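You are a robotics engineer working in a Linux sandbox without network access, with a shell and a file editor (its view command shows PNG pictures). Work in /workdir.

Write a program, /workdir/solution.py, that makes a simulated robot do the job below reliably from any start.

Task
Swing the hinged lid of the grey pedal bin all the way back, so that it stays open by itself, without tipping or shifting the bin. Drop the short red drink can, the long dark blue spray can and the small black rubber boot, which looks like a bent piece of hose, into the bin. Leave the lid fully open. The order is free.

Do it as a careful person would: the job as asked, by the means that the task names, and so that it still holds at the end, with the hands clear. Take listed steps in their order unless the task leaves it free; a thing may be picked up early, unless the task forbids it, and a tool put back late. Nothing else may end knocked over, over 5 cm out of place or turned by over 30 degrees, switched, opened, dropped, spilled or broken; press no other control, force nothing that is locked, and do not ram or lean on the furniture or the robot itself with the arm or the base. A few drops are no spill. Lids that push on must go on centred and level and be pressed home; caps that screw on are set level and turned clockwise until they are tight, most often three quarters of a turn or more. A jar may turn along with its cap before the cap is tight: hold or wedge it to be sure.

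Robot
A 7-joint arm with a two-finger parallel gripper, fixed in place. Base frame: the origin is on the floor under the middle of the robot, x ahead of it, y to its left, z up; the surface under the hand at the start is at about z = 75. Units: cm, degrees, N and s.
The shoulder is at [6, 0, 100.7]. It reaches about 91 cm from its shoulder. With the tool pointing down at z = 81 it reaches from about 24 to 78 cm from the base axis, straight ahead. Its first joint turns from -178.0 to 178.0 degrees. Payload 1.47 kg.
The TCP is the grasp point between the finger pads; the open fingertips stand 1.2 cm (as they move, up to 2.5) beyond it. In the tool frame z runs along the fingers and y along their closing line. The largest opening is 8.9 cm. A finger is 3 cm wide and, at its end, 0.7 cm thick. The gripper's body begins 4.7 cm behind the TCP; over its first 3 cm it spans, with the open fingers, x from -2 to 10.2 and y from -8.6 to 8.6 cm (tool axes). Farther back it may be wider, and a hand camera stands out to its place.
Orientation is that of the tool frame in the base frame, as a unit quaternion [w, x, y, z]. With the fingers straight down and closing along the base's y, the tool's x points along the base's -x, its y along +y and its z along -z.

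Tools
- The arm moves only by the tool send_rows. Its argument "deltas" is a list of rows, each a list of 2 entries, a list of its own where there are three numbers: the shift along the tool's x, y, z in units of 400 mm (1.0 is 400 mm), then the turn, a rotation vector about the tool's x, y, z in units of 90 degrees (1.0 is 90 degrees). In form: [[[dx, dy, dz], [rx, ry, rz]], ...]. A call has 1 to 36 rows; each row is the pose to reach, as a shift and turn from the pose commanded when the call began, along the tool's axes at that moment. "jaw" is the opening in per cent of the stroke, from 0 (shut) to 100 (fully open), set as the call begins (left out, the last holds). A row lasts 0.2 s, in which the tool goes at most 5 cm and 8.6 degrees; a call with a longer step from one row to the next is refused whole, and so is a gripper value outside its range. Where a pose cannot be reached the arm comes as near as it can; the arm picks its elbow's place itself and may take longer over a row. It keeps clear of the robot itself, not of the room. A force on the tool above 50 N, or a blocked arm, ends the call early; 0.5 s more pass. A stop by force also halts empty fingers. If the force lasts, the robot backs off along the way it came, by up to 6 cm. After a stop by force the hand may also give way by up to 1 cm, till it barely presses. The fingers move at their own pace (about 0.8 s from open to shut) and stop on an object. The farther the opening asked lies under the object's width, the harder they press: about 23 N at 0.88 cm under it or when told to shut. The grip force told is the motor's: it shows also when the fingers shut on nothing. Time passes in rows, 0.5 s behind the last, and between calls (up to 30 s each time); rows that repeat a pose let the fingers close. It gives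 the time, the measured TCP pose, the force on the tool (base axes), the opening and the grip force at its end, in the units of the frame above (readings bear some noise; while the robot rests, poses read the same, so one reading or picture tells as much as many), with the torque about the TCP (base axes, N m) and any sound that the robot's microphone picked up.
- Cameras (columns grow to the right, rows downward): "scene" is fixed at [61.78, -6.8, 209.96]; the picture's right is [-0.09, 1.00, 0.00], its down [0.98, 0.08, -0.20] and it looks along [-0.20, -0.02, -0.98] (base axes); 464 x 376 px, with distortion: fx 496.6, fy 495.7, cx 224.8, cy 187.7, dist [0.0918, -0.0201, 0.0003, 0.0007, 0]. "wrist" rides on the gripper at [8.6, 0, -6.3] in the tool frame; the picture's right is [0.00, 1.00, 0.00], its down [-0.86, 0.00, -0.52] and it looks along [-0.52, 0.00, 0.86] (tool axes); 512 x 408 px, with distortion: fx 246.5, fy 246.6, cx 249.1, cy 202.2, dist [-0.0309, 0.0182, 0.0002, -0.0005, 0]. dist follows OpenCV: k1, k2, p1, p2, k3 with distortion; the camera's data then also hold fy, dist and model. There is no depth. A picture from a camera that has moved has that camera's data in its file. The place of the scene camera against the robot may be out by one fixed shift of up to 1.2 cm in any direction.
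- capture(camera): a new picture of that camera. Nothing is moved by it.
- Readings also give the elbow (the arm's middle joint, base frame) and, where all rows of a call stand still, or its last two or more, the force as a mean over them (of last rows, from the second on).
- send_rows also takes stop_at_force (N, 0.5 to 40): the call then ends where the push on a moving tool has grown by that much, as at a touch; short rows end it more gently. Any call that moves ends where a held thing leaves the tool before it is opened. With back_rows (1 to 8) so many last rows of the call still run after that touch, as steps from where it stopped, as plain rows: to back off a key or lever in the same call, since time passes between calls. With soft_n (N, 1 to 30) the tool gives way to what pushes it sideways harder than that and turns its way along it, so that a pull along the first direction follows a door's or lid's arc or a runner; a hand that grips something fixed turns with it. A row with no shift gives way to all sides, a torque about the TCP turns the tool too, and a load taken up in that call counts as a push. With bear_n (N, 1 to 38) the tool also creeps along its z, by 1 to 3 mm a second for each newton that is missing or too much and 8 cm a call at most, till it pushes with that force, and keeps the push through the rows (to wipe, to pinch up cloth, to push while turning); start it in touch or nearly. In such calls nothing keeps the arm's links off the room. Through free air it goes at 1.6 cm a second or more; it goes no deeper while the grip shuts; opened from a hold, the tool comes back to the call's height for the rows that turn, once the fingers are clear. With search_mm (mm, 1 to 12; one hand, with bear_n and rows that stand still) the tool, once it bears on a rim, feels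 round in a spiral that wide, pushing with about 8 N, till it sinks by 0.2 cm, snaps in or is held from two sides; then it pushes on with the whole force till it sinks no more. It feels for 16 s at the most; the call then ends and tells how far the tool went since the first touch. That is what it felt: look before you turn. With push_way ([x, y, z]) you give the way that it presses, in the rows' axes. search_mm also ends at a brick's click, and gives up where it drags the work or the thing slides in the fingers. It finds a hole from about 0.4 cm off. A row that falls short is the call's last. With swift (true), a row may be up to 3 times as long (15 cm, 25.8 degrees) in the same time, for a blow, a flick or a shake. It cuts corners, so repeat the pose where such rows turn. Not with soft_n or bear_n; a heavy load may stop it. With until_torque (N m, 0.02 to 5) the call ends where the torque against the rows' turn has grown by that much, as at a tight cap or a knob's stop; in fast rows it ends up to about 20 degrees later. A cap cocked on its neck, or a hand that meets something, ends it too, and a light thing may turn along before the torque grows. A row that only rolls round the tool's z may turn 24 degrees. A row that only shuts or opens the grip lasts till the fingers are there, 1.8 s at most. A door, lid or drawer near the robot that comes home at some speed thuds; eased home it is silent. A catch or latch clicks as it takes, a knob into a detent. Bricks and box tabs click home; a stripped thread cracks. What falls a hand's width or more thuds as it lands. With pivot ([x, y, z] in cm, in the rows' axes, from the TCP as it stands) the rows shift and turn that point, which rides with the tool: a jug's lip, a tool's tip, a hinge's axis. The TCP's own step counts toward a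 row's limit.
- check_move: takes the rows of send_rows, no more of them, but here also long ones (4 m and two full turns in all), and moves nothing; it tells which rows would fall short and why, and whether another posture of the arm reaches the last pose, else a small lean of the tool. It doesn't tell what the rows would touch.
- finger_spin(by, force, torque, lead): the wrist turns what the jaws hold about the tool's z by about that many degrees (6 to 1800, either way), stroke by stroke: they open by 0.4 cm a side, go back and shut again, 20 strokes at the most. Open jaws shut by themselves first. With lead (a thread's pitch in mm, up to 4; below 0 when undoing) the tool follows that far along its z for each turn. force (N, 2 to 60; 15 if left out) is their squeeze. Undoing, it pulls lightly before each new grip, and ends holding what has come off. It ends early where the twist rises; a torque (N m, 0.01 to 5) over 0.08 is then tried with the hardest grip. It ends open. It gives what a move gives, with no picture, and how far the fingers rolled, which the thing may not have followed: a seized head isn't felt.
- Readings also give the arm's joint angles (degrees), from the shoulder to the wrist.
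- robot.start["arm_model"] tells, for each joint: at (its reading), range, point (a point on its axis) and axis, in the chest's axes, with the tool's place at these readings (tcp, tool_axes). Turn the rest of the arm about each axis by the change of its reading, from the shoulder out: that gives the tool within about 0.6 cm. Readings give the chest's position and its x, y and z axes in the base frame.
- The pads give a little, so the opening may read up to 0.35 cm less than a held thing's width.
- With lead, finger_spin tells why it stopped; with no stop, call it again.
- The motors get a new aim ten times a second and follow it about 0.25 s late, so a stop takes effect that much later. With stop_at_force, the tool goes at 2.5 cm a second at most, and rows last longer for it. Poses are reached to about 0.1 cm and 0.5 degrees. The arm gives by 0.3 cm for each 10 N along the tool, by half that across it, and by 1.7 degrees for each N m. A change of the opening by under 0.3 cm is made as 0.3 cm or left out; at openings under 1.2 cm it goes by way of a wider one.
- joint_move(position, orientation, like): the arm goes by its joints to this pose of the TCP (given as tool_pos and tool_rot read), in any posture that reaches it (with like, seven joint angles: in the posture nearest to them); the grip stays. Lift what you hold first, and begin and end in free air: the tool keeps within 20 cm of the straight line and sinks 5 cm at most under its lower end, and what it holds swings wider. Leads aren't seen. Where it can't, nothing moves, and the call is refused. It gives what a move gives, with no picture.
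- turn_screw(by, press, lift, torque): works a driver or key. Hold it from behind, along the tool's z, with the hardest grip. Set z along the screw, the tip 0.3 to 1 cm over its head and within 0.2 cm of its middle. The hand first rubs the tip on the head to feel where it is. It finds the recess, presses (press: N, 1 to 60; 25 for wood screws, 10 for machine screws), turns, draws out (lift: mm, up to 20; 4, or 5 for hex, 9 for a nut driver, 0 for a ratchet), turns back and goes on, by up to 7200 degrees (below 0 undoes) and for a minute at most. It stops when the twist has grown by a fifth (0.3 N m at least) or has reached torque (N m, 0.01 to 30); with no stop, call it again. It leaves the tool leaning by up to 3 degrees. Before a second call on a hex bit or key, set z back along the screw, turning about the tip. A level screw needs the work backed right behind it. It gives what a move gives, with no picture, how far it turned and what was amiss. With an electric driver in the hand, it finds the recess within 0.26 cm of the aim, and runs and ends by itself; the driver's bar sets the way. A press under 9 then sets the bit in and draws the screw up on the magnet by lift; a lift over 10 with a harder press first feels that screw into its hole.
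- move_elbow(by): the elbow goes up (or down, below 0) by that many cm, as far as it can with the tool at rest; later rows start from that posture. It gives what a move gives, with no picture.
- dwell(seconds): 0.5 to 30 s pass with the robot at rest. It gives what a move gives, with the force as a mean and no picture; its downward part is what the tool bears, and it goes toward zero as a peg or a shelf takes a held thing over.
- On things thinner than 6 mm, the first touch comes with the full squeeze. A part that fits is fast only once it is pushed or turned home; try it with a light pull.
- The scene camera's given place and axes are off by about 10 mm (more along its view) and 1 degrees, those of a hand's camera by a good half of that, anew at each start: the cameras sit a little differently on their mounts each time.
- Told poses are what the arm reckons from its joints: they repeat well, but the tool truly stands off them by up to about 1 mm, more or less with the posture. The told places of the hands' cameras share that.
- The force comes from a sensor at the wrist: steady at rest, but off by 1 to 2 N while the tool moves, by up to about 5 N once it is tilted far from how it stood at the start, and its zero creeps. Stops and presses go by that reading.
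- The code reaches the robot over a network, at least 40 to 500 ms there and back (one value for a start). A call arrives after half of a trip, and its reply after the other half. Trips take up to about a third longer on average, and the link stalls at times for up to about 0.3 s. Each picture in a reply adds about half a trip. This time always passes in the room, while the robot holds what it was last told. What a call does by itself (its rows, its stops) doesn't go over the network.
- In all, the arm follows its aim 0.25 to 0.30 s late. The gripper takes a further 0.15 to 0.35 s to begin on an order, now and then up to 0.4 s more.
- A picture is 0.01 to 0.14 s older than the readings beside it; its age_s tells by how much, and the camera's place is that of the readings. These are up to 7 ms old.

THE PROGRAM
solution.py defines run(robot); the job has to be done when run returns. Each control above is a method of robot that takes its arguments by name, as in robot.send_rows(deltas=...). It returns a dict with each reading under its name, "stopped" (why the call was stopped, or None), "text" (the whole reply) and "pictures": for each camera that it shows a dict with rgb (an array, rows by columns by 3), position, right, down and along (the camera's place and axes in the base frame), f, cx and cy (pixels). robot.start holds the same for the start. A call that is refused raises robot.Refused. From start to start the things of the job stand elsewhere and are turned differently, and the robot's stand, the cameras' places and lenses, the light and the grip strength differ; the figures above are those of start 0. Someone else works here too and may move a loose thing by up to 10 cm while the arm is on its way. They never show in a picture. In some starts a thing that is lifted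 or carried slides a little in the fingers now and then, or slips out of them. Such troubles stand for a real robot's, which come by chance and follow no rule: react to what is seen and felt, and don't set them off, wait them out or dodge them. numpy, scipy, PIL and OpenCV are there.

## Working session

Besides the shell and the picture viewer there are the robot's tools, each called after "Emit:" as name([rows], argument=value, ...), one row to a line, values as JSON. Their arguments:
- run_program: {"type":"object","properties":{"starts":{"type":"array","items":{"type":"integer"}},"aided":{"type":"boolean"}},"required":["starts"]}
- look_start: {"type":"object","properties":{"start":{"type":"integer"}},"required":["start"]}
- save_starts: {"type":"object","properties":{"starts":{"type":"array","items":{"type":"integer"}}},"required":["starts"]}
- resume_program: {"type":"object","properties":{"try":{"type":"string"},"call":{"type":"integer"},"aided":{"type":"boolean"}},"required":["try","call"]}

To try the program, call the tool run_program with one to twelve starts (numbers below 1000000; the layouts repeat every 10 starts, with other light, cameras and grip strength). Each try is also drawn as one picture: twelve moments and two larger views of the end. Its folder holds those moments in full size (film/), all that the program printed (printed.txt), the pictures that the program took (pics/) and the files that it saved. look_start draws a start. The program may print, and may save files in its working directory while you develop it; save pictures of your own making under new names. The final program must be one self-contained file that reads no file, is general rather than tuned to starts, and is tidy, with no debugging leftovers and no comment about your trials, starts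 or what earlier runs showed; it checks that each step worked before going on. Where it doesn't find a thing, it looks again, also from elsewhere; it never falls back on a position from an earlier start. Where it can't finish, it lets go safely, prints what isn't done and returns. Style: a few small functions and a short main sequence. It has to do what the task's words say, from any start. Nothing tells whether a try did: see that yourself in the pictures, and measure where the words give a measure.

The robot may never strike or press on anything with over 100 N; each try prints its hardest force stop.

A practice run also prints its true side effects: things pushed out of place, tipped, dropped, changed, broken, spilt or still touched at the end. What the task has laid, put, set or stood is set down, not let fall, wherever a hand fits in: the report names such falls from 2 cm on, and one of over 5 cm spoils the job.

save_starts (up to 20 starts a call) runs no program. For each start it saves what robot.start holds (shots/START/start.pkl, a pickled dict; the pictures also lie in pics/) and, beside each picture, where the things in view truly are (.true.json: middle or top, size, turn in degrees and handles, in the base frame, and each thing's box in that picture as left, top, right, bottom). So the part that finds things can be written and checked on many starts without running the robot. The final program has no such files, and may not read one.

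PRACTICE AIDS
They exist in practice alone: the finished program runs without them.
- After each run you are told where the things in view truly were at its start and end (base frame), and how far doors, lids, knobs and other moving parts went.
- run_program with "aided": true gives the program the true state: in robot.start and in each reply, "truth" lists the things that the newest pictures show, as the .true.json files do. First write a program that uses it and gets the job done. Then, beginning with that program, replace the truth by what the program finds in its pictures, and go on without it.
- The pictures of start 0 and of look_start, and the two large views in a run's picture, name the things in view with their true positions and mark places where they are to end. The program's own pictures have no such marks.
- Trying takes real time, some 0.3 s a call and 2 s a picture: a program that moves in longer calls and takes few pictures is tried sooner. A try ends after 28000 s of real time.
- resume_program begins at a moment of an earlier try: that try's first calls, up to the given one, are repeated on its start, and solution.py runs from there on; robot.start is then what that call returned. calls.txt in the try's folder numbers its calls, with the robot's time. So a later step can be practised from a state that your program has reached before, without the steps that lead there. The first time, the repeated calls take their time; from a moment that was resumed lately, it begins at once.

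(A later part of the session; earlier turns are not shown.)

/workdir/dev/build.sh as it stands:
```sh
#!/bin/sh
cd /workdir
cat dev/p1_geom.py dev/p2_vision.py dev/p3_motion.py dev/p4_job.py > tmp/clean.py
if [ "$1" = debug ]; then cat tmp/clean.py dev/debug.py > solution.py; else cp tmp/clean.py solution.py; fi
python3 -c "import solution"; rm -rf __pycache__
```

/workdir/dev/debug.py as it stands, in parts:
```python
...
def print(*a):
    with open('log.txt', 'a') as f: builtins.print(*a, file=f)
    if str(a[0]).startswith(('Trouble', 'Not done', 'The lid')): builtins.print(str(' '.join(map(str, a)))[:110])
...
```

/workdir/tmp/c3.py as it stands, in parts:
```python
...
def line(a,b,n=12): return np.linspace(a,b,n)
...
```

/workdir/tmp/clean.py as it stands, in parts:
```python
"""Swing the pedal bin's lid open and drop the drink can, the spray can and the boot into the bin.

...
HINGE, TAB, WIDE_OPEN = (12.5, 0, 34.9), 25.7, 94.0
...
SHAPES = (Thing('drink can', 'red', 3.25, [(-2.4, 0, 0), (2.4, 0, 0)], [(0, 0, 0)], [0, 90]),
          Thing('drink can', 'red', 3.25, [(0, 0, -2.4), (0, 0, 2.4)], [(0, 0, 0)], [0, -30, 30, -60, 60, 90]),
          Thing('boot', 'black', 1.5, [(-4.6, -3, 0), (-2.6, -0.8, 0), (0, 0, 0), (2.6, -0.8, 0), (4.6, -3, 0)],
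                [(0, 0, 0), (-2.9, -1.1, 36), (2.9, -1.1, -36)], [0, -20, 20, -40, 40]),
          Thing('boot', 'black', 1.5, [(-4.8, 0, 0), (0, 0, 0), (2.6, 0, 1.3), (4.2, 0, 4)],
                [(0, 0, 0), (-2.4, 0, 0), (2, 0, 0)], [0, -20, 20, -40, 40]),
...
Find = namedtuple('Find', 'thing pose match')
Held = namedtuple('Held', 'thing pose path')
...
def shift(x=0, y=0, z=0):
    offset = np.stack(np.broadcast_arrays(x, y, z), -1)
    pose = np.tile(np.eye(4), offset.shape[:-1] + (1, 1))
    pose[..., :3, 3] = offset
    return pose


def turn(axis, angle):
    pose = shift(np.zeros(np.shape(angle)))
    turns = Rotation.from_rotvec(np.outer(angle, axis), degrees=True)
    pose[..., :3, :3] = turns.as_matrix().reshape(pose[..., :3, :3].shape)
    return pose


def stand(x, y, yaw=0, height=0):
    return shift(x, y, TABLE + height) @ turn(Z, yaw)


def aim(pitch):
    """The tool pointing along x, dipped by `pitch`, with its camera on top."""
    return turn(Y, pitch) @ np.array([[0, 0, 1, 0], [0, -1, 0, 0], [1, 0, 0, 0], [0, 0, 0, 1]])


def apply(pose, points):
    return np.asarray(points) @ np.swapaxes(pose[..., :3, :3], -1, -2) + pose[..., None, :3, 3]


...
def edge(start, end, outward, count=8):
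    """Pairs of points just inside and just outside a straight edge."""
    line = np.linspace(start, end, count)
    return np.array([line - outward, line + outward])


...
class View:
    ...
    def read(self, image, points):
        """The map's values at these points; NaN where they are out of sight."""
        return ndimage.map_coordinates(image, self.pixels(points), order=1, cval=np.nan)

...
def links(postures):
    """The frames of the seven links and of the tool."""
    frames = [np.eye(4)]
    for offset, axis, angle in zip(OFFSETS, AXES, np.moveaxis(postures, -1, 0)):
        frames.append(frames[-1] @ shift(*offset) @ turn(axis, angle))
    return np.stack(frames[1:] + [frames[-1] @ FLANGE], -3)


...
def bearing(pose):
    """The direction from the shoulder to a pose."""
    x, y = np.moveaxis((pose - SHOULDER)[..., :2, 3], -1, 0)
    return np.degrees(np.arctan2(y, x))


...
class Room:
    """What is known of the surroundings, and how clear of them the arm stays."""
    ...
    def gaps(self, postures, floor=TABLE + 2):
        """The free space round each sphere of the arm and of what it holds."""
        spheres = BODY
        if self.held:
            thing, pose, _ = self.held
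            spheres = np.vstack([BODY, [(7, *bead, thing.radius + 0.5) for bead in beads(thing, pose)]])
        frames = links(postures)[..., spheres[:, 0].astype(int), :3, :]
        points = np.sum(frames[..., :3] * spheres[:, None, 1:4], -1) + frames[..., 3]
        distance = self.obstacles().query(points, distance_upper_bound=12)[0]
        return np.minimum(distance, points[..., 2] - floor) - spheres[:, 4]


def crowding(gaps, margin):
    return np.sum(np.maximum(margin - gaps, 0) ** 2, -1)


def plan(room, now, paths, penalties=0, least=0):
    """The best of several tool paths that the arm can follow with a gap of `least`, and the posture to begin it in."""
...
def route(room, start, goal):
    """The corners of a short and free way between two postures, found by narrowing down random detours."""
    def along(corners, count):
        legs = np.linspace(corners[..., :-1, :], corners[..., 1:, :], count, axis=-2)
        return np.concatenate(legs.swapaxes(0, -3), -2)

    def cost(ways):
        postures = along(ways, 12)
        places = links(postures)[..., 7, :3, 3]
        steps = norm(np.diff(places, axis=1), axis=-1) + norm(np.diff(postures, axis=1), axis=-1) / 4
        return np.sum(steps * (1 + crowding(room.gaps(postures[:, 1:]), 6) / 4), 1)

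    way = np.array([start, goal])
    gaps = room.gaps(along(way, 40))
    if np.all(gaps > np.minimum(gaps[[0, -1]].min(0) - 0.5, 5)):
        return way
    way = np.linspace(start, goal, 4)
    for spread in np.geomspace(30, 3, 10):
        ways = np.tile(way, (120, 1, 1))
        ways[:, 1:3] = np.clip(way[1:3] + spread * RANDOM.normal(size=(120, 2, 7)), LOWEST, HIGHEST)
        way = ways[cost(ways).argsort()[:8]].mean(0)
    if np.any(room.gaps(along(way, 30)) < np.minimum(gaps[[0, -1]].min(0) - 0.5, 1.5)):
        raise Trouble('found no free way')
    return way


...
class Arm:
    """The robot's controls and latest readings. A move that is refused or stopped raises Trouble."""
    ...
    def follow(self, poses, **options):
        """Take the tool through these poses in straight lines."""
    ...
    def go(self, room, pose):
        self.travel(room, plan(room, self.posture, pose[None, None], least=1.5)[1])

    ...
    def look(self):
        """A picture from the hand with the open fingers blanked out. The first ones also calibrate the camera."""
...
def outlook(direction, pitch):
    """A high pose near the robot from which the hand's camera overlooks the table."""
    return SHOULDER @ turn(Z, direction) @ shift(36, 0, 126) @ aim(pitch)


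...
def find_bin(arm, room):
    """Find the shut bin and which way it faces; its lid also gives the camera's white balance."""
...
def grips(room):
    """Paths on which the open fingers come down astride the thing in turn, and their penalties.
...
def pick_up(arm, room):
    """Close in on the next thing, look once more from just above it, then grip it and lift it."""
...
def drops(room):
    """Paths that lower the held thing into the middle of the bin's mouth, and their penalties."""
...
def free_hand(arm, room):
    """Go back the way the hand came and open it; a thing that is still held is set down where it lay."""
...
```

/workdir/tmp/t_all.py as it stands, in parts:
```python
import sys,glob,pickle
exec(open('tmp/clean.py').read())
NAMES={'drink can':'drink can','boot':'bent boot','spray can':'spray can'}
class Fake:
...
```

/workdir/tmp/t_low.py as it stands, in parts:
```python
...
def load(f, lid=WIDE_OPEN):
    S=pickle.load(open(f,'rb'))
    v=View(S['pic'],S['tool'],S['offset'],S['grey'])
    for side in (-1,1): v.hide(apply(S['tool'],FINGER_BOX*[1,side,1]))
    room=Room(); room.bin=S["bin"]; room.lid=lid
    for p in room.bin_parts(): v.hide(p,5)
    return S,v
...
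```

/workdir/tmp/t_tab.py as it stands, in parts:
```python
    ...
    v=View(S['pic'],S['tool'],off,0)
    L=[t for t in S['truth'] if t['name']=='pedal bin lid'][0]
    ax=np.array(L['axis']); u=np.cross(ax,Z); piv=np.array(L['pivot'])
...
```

```bash
cd /workdir && cat > tmp/t_carry.py <<'E'
import sys,glob,json,time
exec(open('tmp/clean.py').read())
import matplotlib; matplotlib.use('Agg')
E
python3 -c "import matplotlib" 2>&1; cat > tmp/t_carry.py <<'E'
import sys,glob,json,time
exec(open('tmp/clean.py').read())
from PIL import Image
IDX={'drink can':0,'bent boot':2,'spray can':4}
ims=[]
for s in range(10):
    T=json.load(open((glob.glob(f'shots/{s}/pics/*scene*.true.json')+glob.glob(f'shots/{s}/*scene*.true.json'))[0]))
    T=T if isinstance(T,list) else T.get('things',T); T={t['name']:t for t in T}
    b=T['pedal bin lid']['centre']; room=Room(); room.bin=stand(b[0],b[1],{4:-45,8:45,9:45}.get(s,0)); room.lid=WIDE_OPEN
    for n,i in IDX.items():
        th=SHAPES[i]; room.finds[th.name]=Find(th,stand(*T[n]['centre'][:2],T[n].get('yaw',0),th.radius),1)
    im=np.full((240,240,3),255,np.uint8); px=lambda p:(int(190-p[1]*2.6),int(110-p[0]*2.6))
    cv2.circle(im,px((0,0)),32,(0,0,0)); cv2.line(im,px((-22.5,-20)),px((-22.5,80)),(0,0,0)); cv2.putText(im,str(s),(5,20),0,0.6,(0,0,0))
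    out=[]
    for n,i in IDX.items():
        th=SHAPES[i]; room.target=th.name; room.held=None
        now=plan(room,np.array([0,-20,0,100,0,60,0.]),outlook(bearing(room.finds[th.name].pose),48)[None,None])[1]
        path,q=plan(room,now,*grips(room)); room.held=Held(th,inv(path[-1])@room.finds[th.name].pose,path)
        p2,q2=plan(room,q,*drops(room),1); t0=time.time(); way=route(room,q,q2); dt=time.time()-t0
        Q=np.concatenate([np.linspace(a,b,40) for a,b in zip(way,way[1:])]); P=apply(inv(room.bin),links(Q)[:,7,:3,3])
        ds=norm(np.diff(P,axis=0),axis=1); P=P[1:]; outside=norm(P[:,:2],axis=1)>10
        # chance that a fall with a scatter of 0.3 x height ends past the edge, summed along the way
        from scipy.stats import norm as N
        risk=np.sum(ds*outside*N.sf((P[:,0]+22.5)/(0.3*P[:,2])))
        out.append((n[:5],round(ds.sum()),round(float(risk),1),round(float(room.gaps(Q).min()),1),len(way),round(float(P[:,2].min()))))
        for p in P: cv2.circle(im,px(p),2,(int(np.clip((p[2]-12)*9,0,255)),60,int(255-np.clip((p[2]-12)*9,0,255))),-1)
        room.finds.pop(th.name)
    print(s,out); ims.append(im)
Image.fromarray(np.vstack([np.hstack(ims[:5]),np.hstack(ims[5:])])).save(sys.argv[1])
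E
python3 tmp/t_carry.py tmp/c0.png
cp dev/p3_motion.py tmp/p3_before_edge.py
python3 - <<'E'
p='dev/p3_motion.py'; s=open(p).read()
s=s.replace('''        return np.sum(steps * (1 + crowding(room.gaps(postures[:, 1:]), 6) / 4), 1)
''','''        return np.sum(steps * (1 + crowding(room.gaps(postures[:, 1:]), 6) / 4 + room.brink(places[:, 1:])), 1)
''')
s=s.replace('''    if np.all(gaps > np.minimum(gaps[[0, -1]].min(0) - 0.5, 5)):
''','''    if not room.held and np.all(gaps > np.minimum(gaps[[0, -1]].min(0) - 0.5, 5)):
''')
s=s.replace('''        return np.minimum(distance, points[..., 2] - floor) - spheres[:, 4]
''','''        return np.minimum(distance, points[..., 2] - floor) - spheres[:, 4]

    def brink(self, places):
        """A penalty for carrying a thing on the robot's side of the bin, toward the table's edge."""
        return (np.minimum(apply(inv(self.bin), places)[..., 0], 0) / 6) ** 2 if self.held else 0
''')
open(p,'w').write(s)
E
cat dev/p1_geom.py dev/p2_vision.py dev/p3_motion.py dev/p4_job.py > tmp/clean.py; echo; python3 tmp/t_carry.py tmp/c1.png
python3 -c "
from PIL import Image; import numpy as np
Image.fromarray(np.vstack([np.array(Image.open('tmp/c0.png')),np.array(Image.open('tmp/c1.png'))])).save('tmp/v.png')"
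```

```text
Traceback (most recent call last):
  File "<string>", line 1, in <module>
    import matplotlib
ModuleNotFoundError: No module named 'matplotlib'
0 [('drink', 55, 5.8, 5.8, 4, 17), ('bent ', 55, 2.1, 5.9, 4, 16), ('spray', 65, 1.1, 6.1, 4, 17)]
1 [('drink', 58, 1.0, 6.4, 4, 17), ('bent ', 62, 3.4, 5.9, 4, 16), ('spray', 57, 1.8, 5.8, 4, 16)]
2 [('drink', 58, 2.3, 6.5, 4, 17), ('bent ', 61, 1.1, 6.4, 4, 16), ('spray', 61, 1.1, 5.8, 4, 17)]
3 [('drink', 51, 1.5, 6.2, 4, 17), ('bent ', 66, 1.5, 6.0, 4, 16), ('spray', 61, 0.9, 6.0, 4, 17)]
4 [('drink', 52, 1.7, 5.9, 4, 17), ('bent ', 63, 1.1, 6.2, 4, 16), ('spray', 79, 1.1, 2.7, 4, 16)]
5 [('drink', 56, 3.8, 4.7, 4, 17), ('bent ', 73, 1.5, 6.5, 4, 16), ('spray', 66, 1.0, 6.2, 4, 17)]
6 [('drink', 50, 1.1, 5.6, 4, 17), ('bent ', 68, 0.8, 6.0, 4, 16), ('spray', 66, 1.1, 4.9, 4, 17)]
7 [('drink', 57, 0.9, 6.0, 4, 17), ('bent ', 65, 2.4, 5.8, 4, 16), ('spray', 60, 1.4, 5.8, 4, 17)]
8 [('drink', 51, 9.8, 4.4, 4, 17), ('bent ', 59, 3.6, 6.3, 4, 16), ('spray', 66, 1.7, 5.9, 4, 17)]
9 [('drink', 52, 1.3, 6.2, 4, 16), ('bent ', 60, 1.2, 5.9, 4, 16), ('spray', 69, 1.6, 4.0, 4, 16)]

0 [('drink', 66, 1.8, 6.1, 4, 17), ('bent ', 60, 0.8, 6.1, 4, 16), ('spray', 67, 1.0, 5.9, 4, 17)]
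1 [('drink', 58, 0.8, 6.2, 4, 17), ('bent ', 76, 0.9, 6.1, 4, 16), ('spray', 59, 1.6, 6.0, 4, 16)]
2 [('drink', 62, 1.1, 6.0, 4, 17), ('bent ', 63, 1.0, 5.6, 4, 16), ('spray', 65, 1.1, 5.9, 4, 16)]
3 [('drink', 53, 0.8, 6.0, 4, 17), ('bent ', 74, 0.9, 5.8, 4, 16), ('spray', 66, 1.1, 5.8, 4, 17)]
4 [('drink', 56, 0.9, 6.6, 4, 17), ('bent ', 64, 0.9, 6.0, 4, 16), ('spray', 78, 1.1, 2.7, 4, 16)]
5 [('drink', 67, 1.0, 4.4, 4, 17), ('bent ', 78, 0.9, 5.7, 4, 16), ('spray', 65, 0.9, 6.3, 4, 17)]
6 [('drink', 53, 0.8, 6.2, 4, 17), ('bent ', 69, 0.8, 5.8, 4, 16), ('spray', 66, 1.0, 4.9, 4, 16)]
7 [('drink', 61, 0.8, 5.4, 4, 17), ('bent ', 75, 0.9, 6.7, 4, 16), ('spray', 61, 1.1, 6.1, 4, 17)]
8 [('drink', 67, 1.5, 4.0, 4, 17), ('bent ', 64, 1.0, 6.5, 4, 16), ('spray', 67, 1.0, 6.2, 4, 17)]
9 [('drink', 53, 0.7, 6.2, 4, 16), ('bent ', 61, 0.7, 6.2, 4, 16), ('spray', 73, 1.5, 4.0, 4, 16)]
```

View /workdir/tmp/v.png

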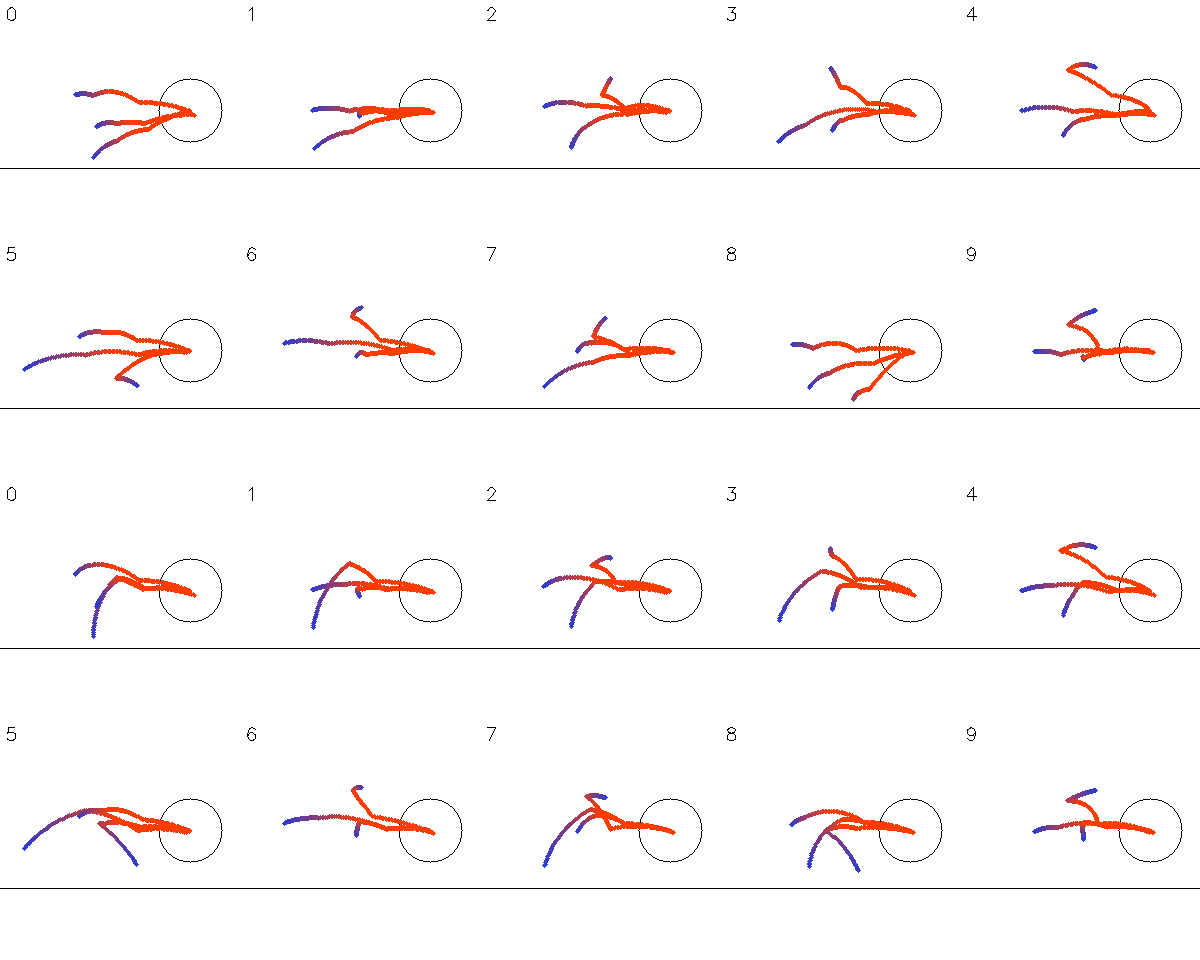

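```bash
cd /workdir && dev/build.sh && cmp solution.py tmp/clean.py && grep -n -i -E "truth|debug|pickle" solution.py; awk 'length>120' solution.py; diff tmp/solution_v3.py solution.py; cp solution.py tmp/solution_v4.py
```

```text
380a381,384
>     def brink(self, places):
>         """A penalty for carrying a thing on the robot's side of the bin, toward the table's edge."""
>         return (np.minimum(apply(inv(self.bin), places)[..., 0], 0) / 6) ** 2 if self.held else 0
> 
415c419
<         return np.sum(steps * (1 + crowding(room.gaps(postures[:, 1:]), 6) / 4), 1)
---
>         return np.sum(steps * (1 + crowding(room.gaps(postures[:, 1:]), 6) / 4 + room.brink(places[:, 1:])), 1)
419c423
<     if np.all(gaps > np.minimum(gaps[[0, -1]].min(0) - 0.5, 5)):
---
>     if not room.held and np.all(gaps > np.minimum(gaps[[0, -1]].min(0) - 0.5, 5)):
```

Emit:
run_program(starts=[150,151,152,153,154,155,156,157,158,159])

```text
start 150: the program ran to its end; ended at 248 s after 116 calls; force stops 0; side effects: none; picture: runs/030_start150/film.png
truly, at the start (base frame, cm): pedal bin lid middle [59.9, -25.0, 111.3], turned to -0.0 degrees (shut 0.0, open 94.0); drink can middle [41.4, 12.1, 78.2], turned 74.0 degrees; bent boot middle [53.3, 11.2, 76.4], turned 128.0 degrees; spray can middle [65.7, 19.2, 77.8], turned 73.0 degrees
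truly, at the end (base frame, cm): pedal bin lid middle [74.8, -25.0, 122.4], turned to 94.0 degrees (shut 0.0, open 94.0); drink can middle [53.6, -29.1, 80.6], turned -145.0 degrees; bent boot middle [64.2, -29.9, 78.8], turned 105.0 degrees; spray can middle [57.8, -23.8, 87.7], turned 162.0 degrees
truly, parts that move: pedal bin lid turns from 0 (shut) to 94 (open) degrees: -0 at the start, -0 to 94 on the way, 94 at the end; pedal turns from 0 (shut) to 6 (open) degrees: -0 at the start, -0 to -0 on the way, -0 at the end

start 151: the program ran to its end; ended at 216 s after 111 calls; force stops 0; side effects: none; picture: runs/030_start151/film.png
truly, at the start (base frame, cm): pedal bin lid middle [59.9, -15.0, 111.3], turned to -0.0 degrees (shut 0.0, open 94.0); drink can middle [59.8, 30.4, 78.2], turned 129.0 degrees; bent boot middle [44.6, 29.9, 76.4], turned -68.0 degrees; spray can middle [58.9, 6.2, 77.8], turned 16.0 degrees
truly, at the end (base frame, cm): pedal bin lid middle [74.8, -15.0, 122.4], turned to 94.0 degrees (shut 0.0, open 94.0); drink can middle [62.1, -21.5, 80.5], turned 140.0 degrees; waste bin top [60.0, -15.0, 77.4], turned -90.0 degrees; bent boot middle [54.9, -10.7, 78.8], turned -168.0 degrees; spray can middle [54.5, -13.8, 88.1], turned 174.0 degrees
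truly, parts that move: pedal bin lid turns from 0 (shut) to 94 (open) degrees: -0 at the start, -0 to 94 on the way, 94 at the end; pedal turns from 0 (shut) to 6 (open) degrees: -0 at the start, -0 to -0 on the way, -0 at the end

start 152: the program ran to its end; ended at 425 s after 173 calls; force stops 0; side effects: none; picture: runs/030_start152/film.png
truly, at the start (base frame, cm): pedal bin lid middle [59.9, -20.0, 111.3], turned to -0.0 degrees (shut 0.0, open 94.0); drink can middle [45.4, 18.0, 78.2], turned 58.0 degrees; bent boot middle [61.2, 28.7, 76.4], turned 95.0 degrees; spray can middle [71.3, 0.0, 77.8], turned 164.0 degrees
truly, at the end (base frame, cm): pedal bin lid middle [74.8, -20.0, 122.4], turned to 94.0 degrees (shut 0.0, open 94.0); drink can middle [55.6, -22.2, 80.7], turned 16.0 degrees; waste bin top [60.0, -20.0, 77.4], turned -90.0 degrees; bent boot middle [52.9, -16.6, 78.8], turned 33.0 degrees; spray can middle [61.2, -19.6, 80.2], turned 108.0 degrees
truly, parts that move: pedal bin lid turns from 0 (shut) to 94 (open) degrees: -0 at the start, -0 to 94 on the way, 94 at the end; pedal turns from 0 (shut) to 6 (open) degrees: -0 at the start, -0 to -0 on the way, -0 at the end
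Trouble with the spray can: stopped in row 5: the held thing left the tool; the commanded pose is now the measured one.
Trouble with the spray can: it is back on the table.
Trouble with the spray can: stopped in row 5: the held thing left the tool; the commanded pose is now the measured one.

start 153: the program ran to its end; ended at 219 s after 111 calls; force stops 0; side effects: none; picture: runs/030_start153/film.png
truly, at the start (base frame, cm): pedal bin lid middle [54.9, -25.0, 111.3], turned to -0.0 degrees (shut 0.0, open 94.0); drink can middle [46.9, 4.8, 78.2], turned -8.0 degrees; bent boot middle [42.6, 25.6, 76.4], turned 153.0 degrees; spray can middle [71.0, 5.7, 77.8], turned 178.0 degrees
truly, at the end (base frame, cm): pedal bin lid middle [69.8, -25.0, 122.4], turned to 94.0 degrees (shut 0.0, open 94.0); drink can middle [59.8, -29.9, 80.6], turned -24.0 degrees; bent boot middle [48.7, -21.3, 78.8], turned -118.0 degrees; spray can middle [58.2, -24.3, 87.5], turned -174.0 degrees
truly, parts that move: pedal bin lid turns from 0 (shut) to 94 (open) degrees: -0 at the start, -0 to 94 on the way, 94 at the end; pedal turns from 0 (shut) to 6 (open) degrees: -0 at the start, -0 to -0 on the way, -0 at the end

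start 154: the program ran to its end; ended at 269 s after 140 calls; force stops 0; side effects: none; picture: runs/030_start154/film.png
truly, at the start (base frame, cm): pedal bin lid middle [28.2, -56.5, 111.3], turned to -0.0 degrees (shut 0.0, open 94.0); drink can middle [44.8, -25.6, 78.2], turned -111.0 degrees; bent boot middle [63.1, -20.9, 76.4], turned 111.0 degrees; spray can middle [58.1, -57.2, 77.8], turned 136.0 degrees
truly, at the end (base frame, cm): pedal bin lid middle [38.7, -67.0, 122.4], turned to 94.0 degrees (shut 0.0, open 94.0); drink can middle [26.9, -63.1, 80.5], turned -64.0 degrees; waste bin top [28.3, -56.6, 77.4], turned -135.0 degrees; bent boot middle [21.1, -62.2, 80.5], turned 126.0 degrees; spray can middle [30.2, -55.8, 80.2], turned 115.0 degrees
truly, parts that move: pedal bin lid turns from 0 (shut) to 94 (open) degrees: -0 at the start, -0 to 94 on the way, 94 at the end; pedal turns from 0 (shut) to 6 (open) degrees: -0 at the start, -0 to -0 on the way, -0 at the end
Trouble with the boot: stopped in row 5: the held thing left the tool; the commanded pose is now the measured one.

start 155: the program ran to its end; ended at 782 s after 538 calls; force stops 0; side effects: red can on the floor; picture: runs/030_start155/film.png
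truly, at the start (base frame, cm): pedal bin lid middle [59.9, -20.0, 111.3], turned to -0.0 degrees (shut 0.0, open 94.0); drink can middle [46.0, 0.1, 78.2], turned -178.0 degrees; bent boot middle [52.1, 44.3, 76.4], turned 113.0 degrees; spray can middle [64.9, 22.6, 77.8], turned -72.0 degrees
truly, at the end (base frame, cm): pedal bin lid middle [74.8, -20.0, 122.4], turned to 94.0 degrees (shut 0.0, open 94.0); bent boot middle [66.8, -15.6, 78.8], turned 152.0 degrees; spray can middle [57.9, -18.9, 87.7], turned -22.0 degrees; pedal bin middle [60.0, -20.0, 92.2], turned -90.0 degrees; pedal middle [45.0, -20.0, 78.9], turned to -0.0 degrees (shut 0.0, open 6.0)
truly, parts that move: pedal bin lid turns from 0 (shut) to 94 (open) degrees: -0 at the start, -0 to 94 on the way, 94 at the end; pedal turns from 0 (shut) to 6 (open) degrees: -0 at the start, -0 to -0 on the way, -0 at the end
Trouble with the drink can: it was lost on the way.
Trouble with the drink can: not found on the table.
Trouble with the drink can: not found on the table.
Trouble with the drink can: not found on the table.
Trouble with the drink can: not found on the table.
Trouble with the drink can: not found on the table.
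Trouble with the drink can: not found on the table.
Trouble with the drink can: not found on the table.
Trouble with the drink can: not found on the table.
Trouble with the drink can: not found on the table.
Trouble with the drink can: not found on the table.
Trouble with the drink can: not found on the table.
Trouble with the drink can: not found on the table.
Trouble with the drink can: not found on the table.
Trouble with the drink can: not found on the table.
Trouble with the drink can: not found on the table.
Trouble with the drink can: not found on the table.
Not done: drink can

start 156: the program ran to its end; ended at 287 s after 148 calls; force stops 0; side effects: none; picture: runs/030_start156/film.png
truly, at the start (base frame, cm): pedal bin lid middle [59.9, -15.0, 111.3], turned to -0.0 degrees (shut 0.0, open 94.0); drink can middle [57.4, 13.2, 78.2], turned 36.0 degrees; bent boot middle [65.5, 41.4, 76.4], turned -178.0 degrees; spray can middle [80.0, 10.3, 77.8], turned -148.0 degrees
truly, at the end (base frame, cm): pedal bin lid middle [74.8, -15.0, 122.4], turned to 94.0 degrees (shut 0.0, open 94.0); drink can middle [67.2, -13.8, 80.5], turned -59.0 degrees; waste bin top [60.0, -15.0, 77.4], turned -90.0 degrees; bent boot middle [52.2, -15.6, 80.3], turned 67.0 degrees; spray can middle [61.5, -17.0, 84.2], turned -153.0 degrees
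truly, parts that move: pedal bin lid turns from 0 (shut) to 94 (open) degrees: -0 at the start, -0 to 94 on the way, 94 at the end; pedal turns from 0 (shut) to 6 (open) degrees: -0 at the start, -0 to -0 on the way, -0 at the end
Trouble with the spray can: stopped in row 8: the held thing left the tool; the commanded pose is now the measured one.
Trouble with the spray can: the arm cannot get there freely.

start 157: the program ran to its end; ended at 287 s after 129 calls; force stops 0; side effects: none; picture: runs/030_start157/film.png
truly, at the start (base frame, cm): pedal bin lid middle [59.9, -20.0, 111.3], turned to -0.0 degrees (shut 0.0, open 94.0); drink can middle [71.6, 2.0, 78.2], turned 78.0 degrees; bent boot middle [45.4, 28.5, 76.4], turned -83.0 degrees; spray can middle [59.1, 15.6, 77.8], turned -169.0 degrees
truly, at the end (base frame, cm): pedal bin lid middle [74.8, -20.0, 122.4], turned to 94.0 degrees (shut 0.0, open 94.0); drink can middle [63.9, -20.1, 80.6], turned -30.0 degrees; waste bin top [60.0, -20.0, 77.4], turned -90.0 degrees; bent boot middle [54.9, -24.0, 78.8], turned 67.0 degrees; spray can middle [66.0, -13.5, 87.7], turned 20.0 degrees
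truly, parts that move: pedal bin lid turns from 0 (shut) to 94 (open) degrees: -0 at the start, -0 to 94 on the way, 94 at the end; pedal turns from 0 (shut) to 6 (open) degrees: -0 at the start, -0 to -0 on the way, -0 at the end
Trouble with the drink can: stopped in row 6: the held thing left the tool; the commanded pose is now the measured one.

start 158: the program ran to its end; ended at 222 s after 113 calls; force stops 0; side effects: none; picture: runs/030_start158/film.png
truly, at the start (base frame, cm): pedal bin lid middle [56.5, 21.1, 111.3], turned to -0.0 degrees (shut 0.0, open 94.0); drink can middle [31.1, 23.6, 78.2], turned -104.0 degrees; bent boot middle [18.6, 38.2, 76.4], turned -72.0 degrees; spray can middle [25.7, 54.7, 77.8], turned -52.0 degrees
truly, at the end (base frame, cm): pedal bin lid middle [67.0, 31.7, 122.4], turned to 94.0 degrees (shut 0.0, open 94.0); drink can middle [57.7, 22.8, 80.5], turned 169.0 degrees; bent boot middle [59.9, 13.4, 78.8], turned -154.0 degrees; spray can middle [51.1, 20.0, 93.1], turned 52.0 degrees
truly, parts that move: pedal bin lid turns from 0 (shut) to 94 (open) degrees: -0 at the start, -0 to 94 on the way, 94 at the end; pedal turns from 0 (shut) to 6 (open) degrees: -0 at the start, -0 to -0 on the way, -0 at the end

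start 159: the program ran to its end; ended at 249 s after 129 calls; force stops 0; side effects: none; picture: runs/030_start159/film.png
truly, at the start (base frame, cm): pedal bin lid middle [60.0, 24.7, 111.3], turned to -0.0 degrees (shut 0.0, open 94.0); drink can middle [44.8, 38.0, 78.2], turned 71.0 degrees; bent boot middle [27.9, 55.7, 76.4], turned -82.0 degrees; spray can middle [62.2, 51.9, 77.8], turned 41.0 degrees
truly, at the end (base frame, cm): pedal bin lid middle [70.6, 35.2, 122.4], turned to 94.0 degrees (shut 0.0, open 94.0); drink can middle [66.2, 29.3, 80.6], turned 46.0 degrees; waste bin top [60.1, 24.7, 77.4], turned -45.0 degrees; bent boot middle [65.3, 20.8, 78.8], turned 127.0 degrees; spray can middle [57.8, 26.6, 83.3], turned 49.0 degrees
truly, parts that move: pedal bin lid turns from 0 (shut) to 94 (open) degrees: -0 at the start, -0 to 94 on the way, 94 at the end; pedal turns from 0 (shut) to 6 (open) degrees: -0 at the start, -0 to -0 on the way, -0 at the end
Trouble with the spray can: stopped in row 8: the held thing left the tool; the commanded pose is now the measured one.
```

```bash
cd /workdir && sed -n 44,72p runs/030_start155/calls.txt | tr '\n' ';'; ls runs/030_start155/pics | grep png | head -14 | tr '\n' ' '; ls runs/030_start155/film
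```

```text
44 65.8 s send_rows;45 68.8 s send_rows;46 70.8 s send_rows;47 72.1 s joint_move;48 73.3 s joint_move;49 73.4 s capture;50 75.2 s joint_move;51 75.2 s capture;52 78.9 s joint_move;53 79.0 s capture;54 83.3 s send_rows;55 83.4 s capture;56 86.8 s send_rows;57 89.4 s send_rows;58 91.4 s send_rows;59 96.2 s joint_move;60 97.7 s joint_move;61 99.7 s send_rows;62 102.7 s send_rows;63 104.2 s joint_move;64 104.3 s capture;65 107.1 s joint_move;66 107.1 s capture;67 110.2 s joint_move;68 110.2 s capture;69 113.3 s joint_move;70 114.7 s joint_move;71 114.8 s capture;72 117.5 s joint_move;000_scene.png 000_wrist.png 002_scene.png 008_wrist.png 012_wrist.png 058_wrist.png 061_wrist.png 063_wrist.png 066_wrist.png 078_wrist.png 080_wrist.png 083_wrist.png 086_wrist.png 089_wrist.png 00_0s.png
01_20s.png
02_69s.png
03_96s.png
04_140s.png
05_179s.png
06_259s.png
07_327s.png
08_453s.png
09_562s.png
10_730s.png
11_782s.png
```

View /workdir/runs/030_start155/film.png

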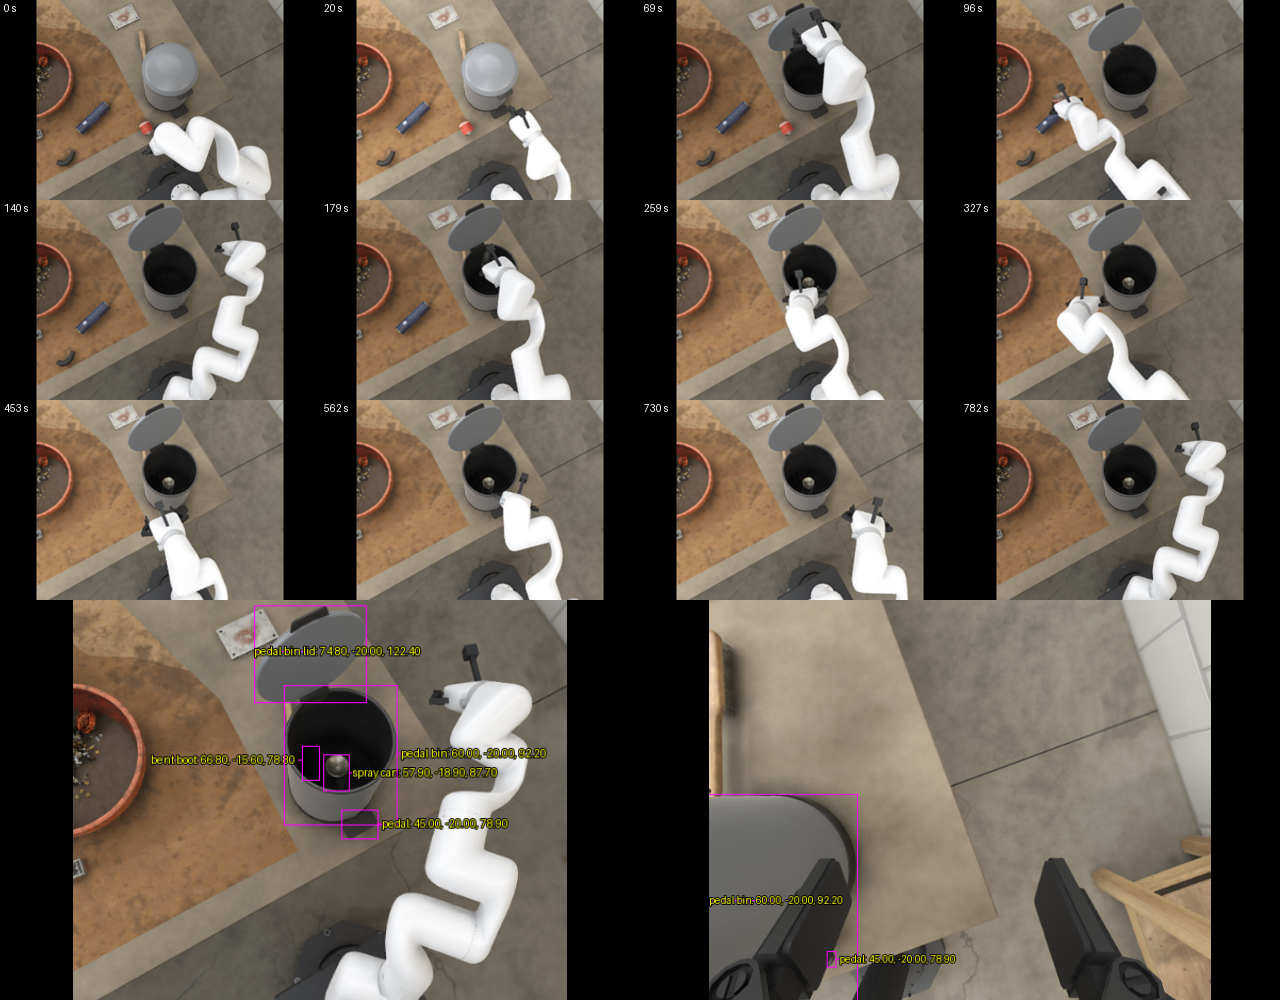

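```bash
cd /workdir && cat > solution.py <<'E'
def run(robot):
    print([l for l in robot.start['text'].split('\n') if not l.startswith(('chest','joints allow','elbow'))][:20])
    for _ in range(8):
        r = robot.capture(camera='scene')
        tr = r.get('truth') or []
        print(r.get('clock'), [(t['centre'], t.get('yaw'), t.get('tilt')) for t in tr if t['name'] == 'drink can'])
        robot.dwell(seconds=0.5)
E
```

```text
(no output)
```

Emit:
resume_program(try="030_start155", call=60, aided=true)

```text
start 155: the program ran to its end; ended at 107 s after 16 calls; force stops 0; side effects: red can on the floor; picture: runs/031_start155/film.png
truly, at the start (base frame, cm): pedal bin lid middle [59.9, -20.0, 111.3], turned to -0.0 degrees (shut 0.0, open 94.0); drink can middle [46.0, 0.1, 78.2], turned -178.0 degrees; bent boot middle [52.1, 44.3, 76.4], turned 113.0 degrees; spray can middle [64.9, 22.6, 77.8], turned -72.0 degrees
truly, at the end (base frame, cm): pedal bin lid middle [74.8, -20.0, 122.4], turned to 94.0 degrees (shut 0.0, open 94.0); waste bin top [60.0, -20.0, 77.4], turned -90.0 degrees; bent boot middle [52.1, 44.3, 76.4], turned 113.0 degrees; spray can middle [64.9, 22.6, 77.8], turned -72.0 degrees; pedal bin middle [60.0, -20.0, 92.2], turned -90.0 degrees
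truly, parts that move: pedal bin lid turns from 0 (shut) to 94 (open) degrees: -0 at the start, -0 to 94 on the way, 94 at the end; pedal turns from 0 (shut) to 6 (open) degrees: -0 at the start, -0 to -0 on the way, -0 at the end
['clock: 97.7', 'tool_pos: [60.53, -2.76, 122.71]', 'tool_rot: [-0.103, 0.896, -0.085, 0.425]', 'force: [-0.4, -0.4, -0.1]', 'ft_torque: [0.04, -0.07, 0.03]', 'finger_gap: 4.68', 'grasp_force: 1.9', 'joint angles: [-2.8, -18.3, -2.1, 117.1, 18.9, 31.7, -6.0]', 'heard: thud', 'stopped: the held thing left the tool; the commanded pose is now the measured one']
None [([20.2, 9.3, 8.9], -174.0, 52)]
None [([79.4, -14.2, 3.2], -125.0, 154)]
None [([120.3, -42.6, 3.2], -125.0, 7)]
None [([157.1, -68.1, 3.2], -125.0, 80)]
None [([190.4, -91.2, 3.2], -125.0, 78)]
None [([219.7, -111.5, 3.2], -125.0, 11)]
None [([245.4, -129.3, 3.2], -125.0, 177)]
None [([267.1, -144.4, 3.2], -125.0, 69)]
```

```bash
cd /workdir && cat tmp/clean.py > solution.py && cat >> solution.py <<'E'

DIPS = (35,)
def run(robot):
    arm, room = Arm(robot), Room()
    find_bin(arm, room); arm.look()
    room.left = deque(['drink can', 'boot', 'spray can'])
    seed = int(abs(robot.start['pictures']['wrist']['f']) * 1000) % 1000
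    rng = np.random.default_rng(seed); out = []
    for tilt in [0, 0, 10, 20, 20, 30, 45, 45][::1]:
        tilt = tilt + rng.uniform(-3, 3)
        try:
            for _ in range(3):
                try:
                    free_hand(arm, room); pick_up(arm, room); break
                except Trouble as t:
                    err = t
            else:
                out.append(f'nopick {err}'); break
            if room.held.thing is not SHAPES[0] or abs(room.held.pose[1, 0]) > 0.5: note = '*'
            else: note = ''
            pose = room.bin @ shift(0, 30, 42) @ turn(Z, rng.uniform(-15, 15)) @ aim(55 - tilt)
            arm.go(room, pose)
            with suppress(Trouble):
                arm.follow([shift(*(-6 * room.bin[:3, 1] + 3 * Z)) @ arm.tool], jaw=100)
            room.held = None; arm.path = None
            robot.dwell(seconds=3)
            arm.go(room, outlook(bearing(room.bin) - 40, 48))
            tr = [t['centre'] for t in robot.capture(camera='scene')['truth'] if t['name'] == 'drink can']
            end = apply(inv(room.bin), tr)[0] - (0, 28, 0) if tr else None
            out.append(f'{tilt:.0f}{note}:' + (str(end.round().astype(int).tolist()) if tr else 'gone'))
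            if not tr or end[2] < -5: break
        except Trouble as t:
            out.append(str(t)[:30])
    print(' '.join(out))
E
```

```text
(no output)
```

Emit:
run_program(starts=[0,2,3,5], aided=true)

```text
start 0: the program ran to its end; ended at 550 s after 280 calls; force stops 0; side effects: waste bin lid was not taken as far as it goes; picture: runs/032_start0/film.png
truly, at the start (base frame, cm): pedal bin lid middle [59.9, -25.0, 111.3], turned to -0.0 degrees (shut 0.0, open 94.0); drink can middle [41.4, 12.1, 78.2], turned 74.0 degrees; bent boot middle [53.3, 11.2, 76.4], turned 128.0 degrees; spray can middle [65.7, 19.2, 77.8], turned 73.0 degrees
truly, at the end (base frame, cm): pedal bin lid middle [59.9, -25.0, 111.3], turned to -0.0 degrees (shut 0.0, open 94.0); drink can middle [54.3, -4.5, 78.3], turned 92.0 degrees; bent boot middle [53.3, 11.2, 76.4], turned 128.0 degrees; spray can middle [65.7, 19.2, 77.8], turned 73.0 degrees; pedal bin middle [60.0, -25.0, 92.2], turned -90.0 degrees; pedal middle [45.0, -25.0, 78.9], turned to -0.0 degrees (shut 0.0, open 6.0)
truly, parts that move: pedal bin lid turns from 0 (shut) to 94 (open) degrees: -0 at the start, -0 to -0 on the way, -0 at the end; pedal turns from 0 (shut) to 6 (open) degrees: -0 at the start, -0 to -0 on the way, -0 at the end
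0:[21, 3, 3] 1:[5, 1, 3] 10:[3, -9, 3] 19*:[21, -17, 3] 20:[3, -9, 3] 30:[21, 0, 3] 45:[-5, -7, 3] nopick not found on the table

start 2: the program ran to its end; ended at 50 s after 29 calls; force stops 0; side effects: red can on the floor; waste bin lid was not taken as far as it goes; picture: runs/032_start2/film.png
truly, at the start (base frame, cm): pedal bin lid middle [59.9, -20.0, 111.3], turned to -0.0 degrees (shut 0.0, open 94.0); drink can middle [45.4, 18.0, 78.2], turned 58.0 degrees; bent boot middle [61.2, 28.7, 76.4], turned 95.0 degrees; spray can middle [71.3, 0.0, 77.8], turned 164.0 degrees
truly, at the end (base frame, cm): pedal bin lid middle [59.9, -20.0, 111.3], turned to -0.0 degrees (shut 0.0, open 94.0); bent boot middle [61.2, 28.7, 76.4], turned 95.0 degrees; spray can middle [71.8, -0.2, 77.8], turned 163.0 degrees
truly, parts that move: pedal bin lid turns from 0 (shut) to 94 (open) degrees: -0 at the start, -0 to -0 on the way, -0 at the end; pedal turns from 0 (shut) to 6 (open) degrees: -0 at the start, -0 to -0 on the way, -0 at the end
0:[-11, 72, -72]

start 3: the program ran to its end; ended at 183 s after 106 calls; force stops 0; side effects: waste bin lid was not taken as far as it goes; picture: runs/032_start3/film.png
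truly, at the start (base frame, cm): pedal bin lid middle [54.9, -25.0, 111.3], turned to -0.0 degrees (shut 0.0, open 94.0); drink can middle [46.9, 4.8, 78.2], turned -8.0 degrees; bent boot middle [42.6, 25.6, 76.4], turned 153.0 degrees; spray can middle [71.0, 5.7, 77.8], turned 178.0 degrees
truly, at the end (base frame, cm): pedal bin lid middle [54.9, -25.0, 111.3], turned to -0.0 degrees (shut 0.0, open 94.0); drink can middle [50.6, -0.4, 78.3], turned -17.0 degrees; bent boot middle [42.6, 25.6, 76.4], turned 153.0 degrees; spray can middle [71.0, 5.7, 77.8], turned 178.0 degrees; pedal bin middle [55.0, -25.0, 92.2], turned -90.0 degrees; pedal middle [40.0, -25.0, 78.9], turned to -0.0 degrees (shut 0.0, open 6.0)
truly, parts that move: pedal bin lid turns from 0 (shut) to 94 (open) degrees: -0 at the start, -0 to -0 on the way, -0 at the end; pedal turns from 0 (shut) to 6 (open) degrees: -0 at the start, -0 to -0 on the way, -0 at the end
0:[-4, -4, 3] nopick not found on the table

start 5: the program ran to its end; ended at 227 s after 121 calls; force stops 0; side effects: waste bin lid was not taken as far as it goes; picture: runs/032_start5/film.png
truly, at the start (base frame, cm): pedal bin lid middle [59.9, -20.0, 111.3], turned to -0.0 degrees (shut 0.0, open 94.0); drink can middle [46.0, 0.1, 78.2], turned -178.0 degrees; bent boot middle [52.1, 44.3, 76.4], turned 113.0 degrees; spray can middle [64.9, 22.6, 77.8], turned -72.0 degrees
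truly, at the end (base frame, cm): pedal bin lid middle [59.9, -20.0, 111.3], turned to -0.0 degrees (shut 0.0, open 94.0); drink can middle [73.1, 6.9, 78.3], turned -42.0 degrees; bent boot middle [52.1, 44.3, 76.4], turned 113.0 degrees; spray can middle [64.9, 22.6, 77.8], turned -72.0 degrees; pedal bin middle [60.0, -20.0, 92.2], turned -90.0 degrees; switch contact middle [93.6, 40.5, 75.7], turned 137.0 degrees; switch contact middle [97.8, 37.1, 76.4], turned 58.0 degrees; basin middle [96.6, 41.3, 81.0], turned -90.0 degrees; switch contact middle [93.2, 43.3, 76.0], turned -114.0 degrees; switch contact middle [93.8, 43.2, 76.7], turned 29.0 degrees; switch contact middle [102.8, 32.7, 75.8], turned 101.0 degrees; switch contact middle [100.3, 37.3, 76.6], turned 158.0 degrees; switch contact middle [101.0, 35.8, 75.8], turned 92.0 degrees; switch contact middle [97.0, 43.5, 77.6], turned -83.0 degrees; switch contact middle [100.8, 39.2, 76.9], turned -166.0 degrees; switch contact middle [99.5, 40.7, 76.3], turned -12.0 degrees
truly, parts that move: pedal bin lid turns from 0 (shut) to 94 (open) degrees: -0 at the start, -0 to -0 on the way, -0 at the end; pedal turns from 0 (shut) to 6 (open) degrees: -0 at the start, -0 to -0 on the way, -0 at the end
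0:[11, -6, 3] 1:[1, -5, 3] 10:[13, -2, 3] nopick no longer where it was seen
```

```bash
cd /workdir && python3 - <<'E'
import glob,numpy as np
from PIL import Image
ims=[]
for d,ks in (('0',(-8,-7,-4,-3)),('3',(-8,-7,-4,-3)),('5',(-4,-3,-2,-1))):
    fs=sorted(glob.glob(f'runs/032_start{d}/pics/*wrist.png'))
    print([fs[k][-13:] for k in ks])
    ims.append(np.hstack([np.array(Image.open(fs[k]).convert('RGB')) for k in ks]))
Image.fromarray(np.vstack(ims)).resize((1800,1076)).save('tmp/v.png')
E
```

```text
['296_wrist.png', '299_wrist.png', '312_wrist.png', '316_wrist.png']
['109_wrist.png', '112_wrist.png', '121_wrist.png', '123_wrist.png']
['135_wrist.png', '139_wrist.png', '145_wrist.png', '149_wrist.png']
```

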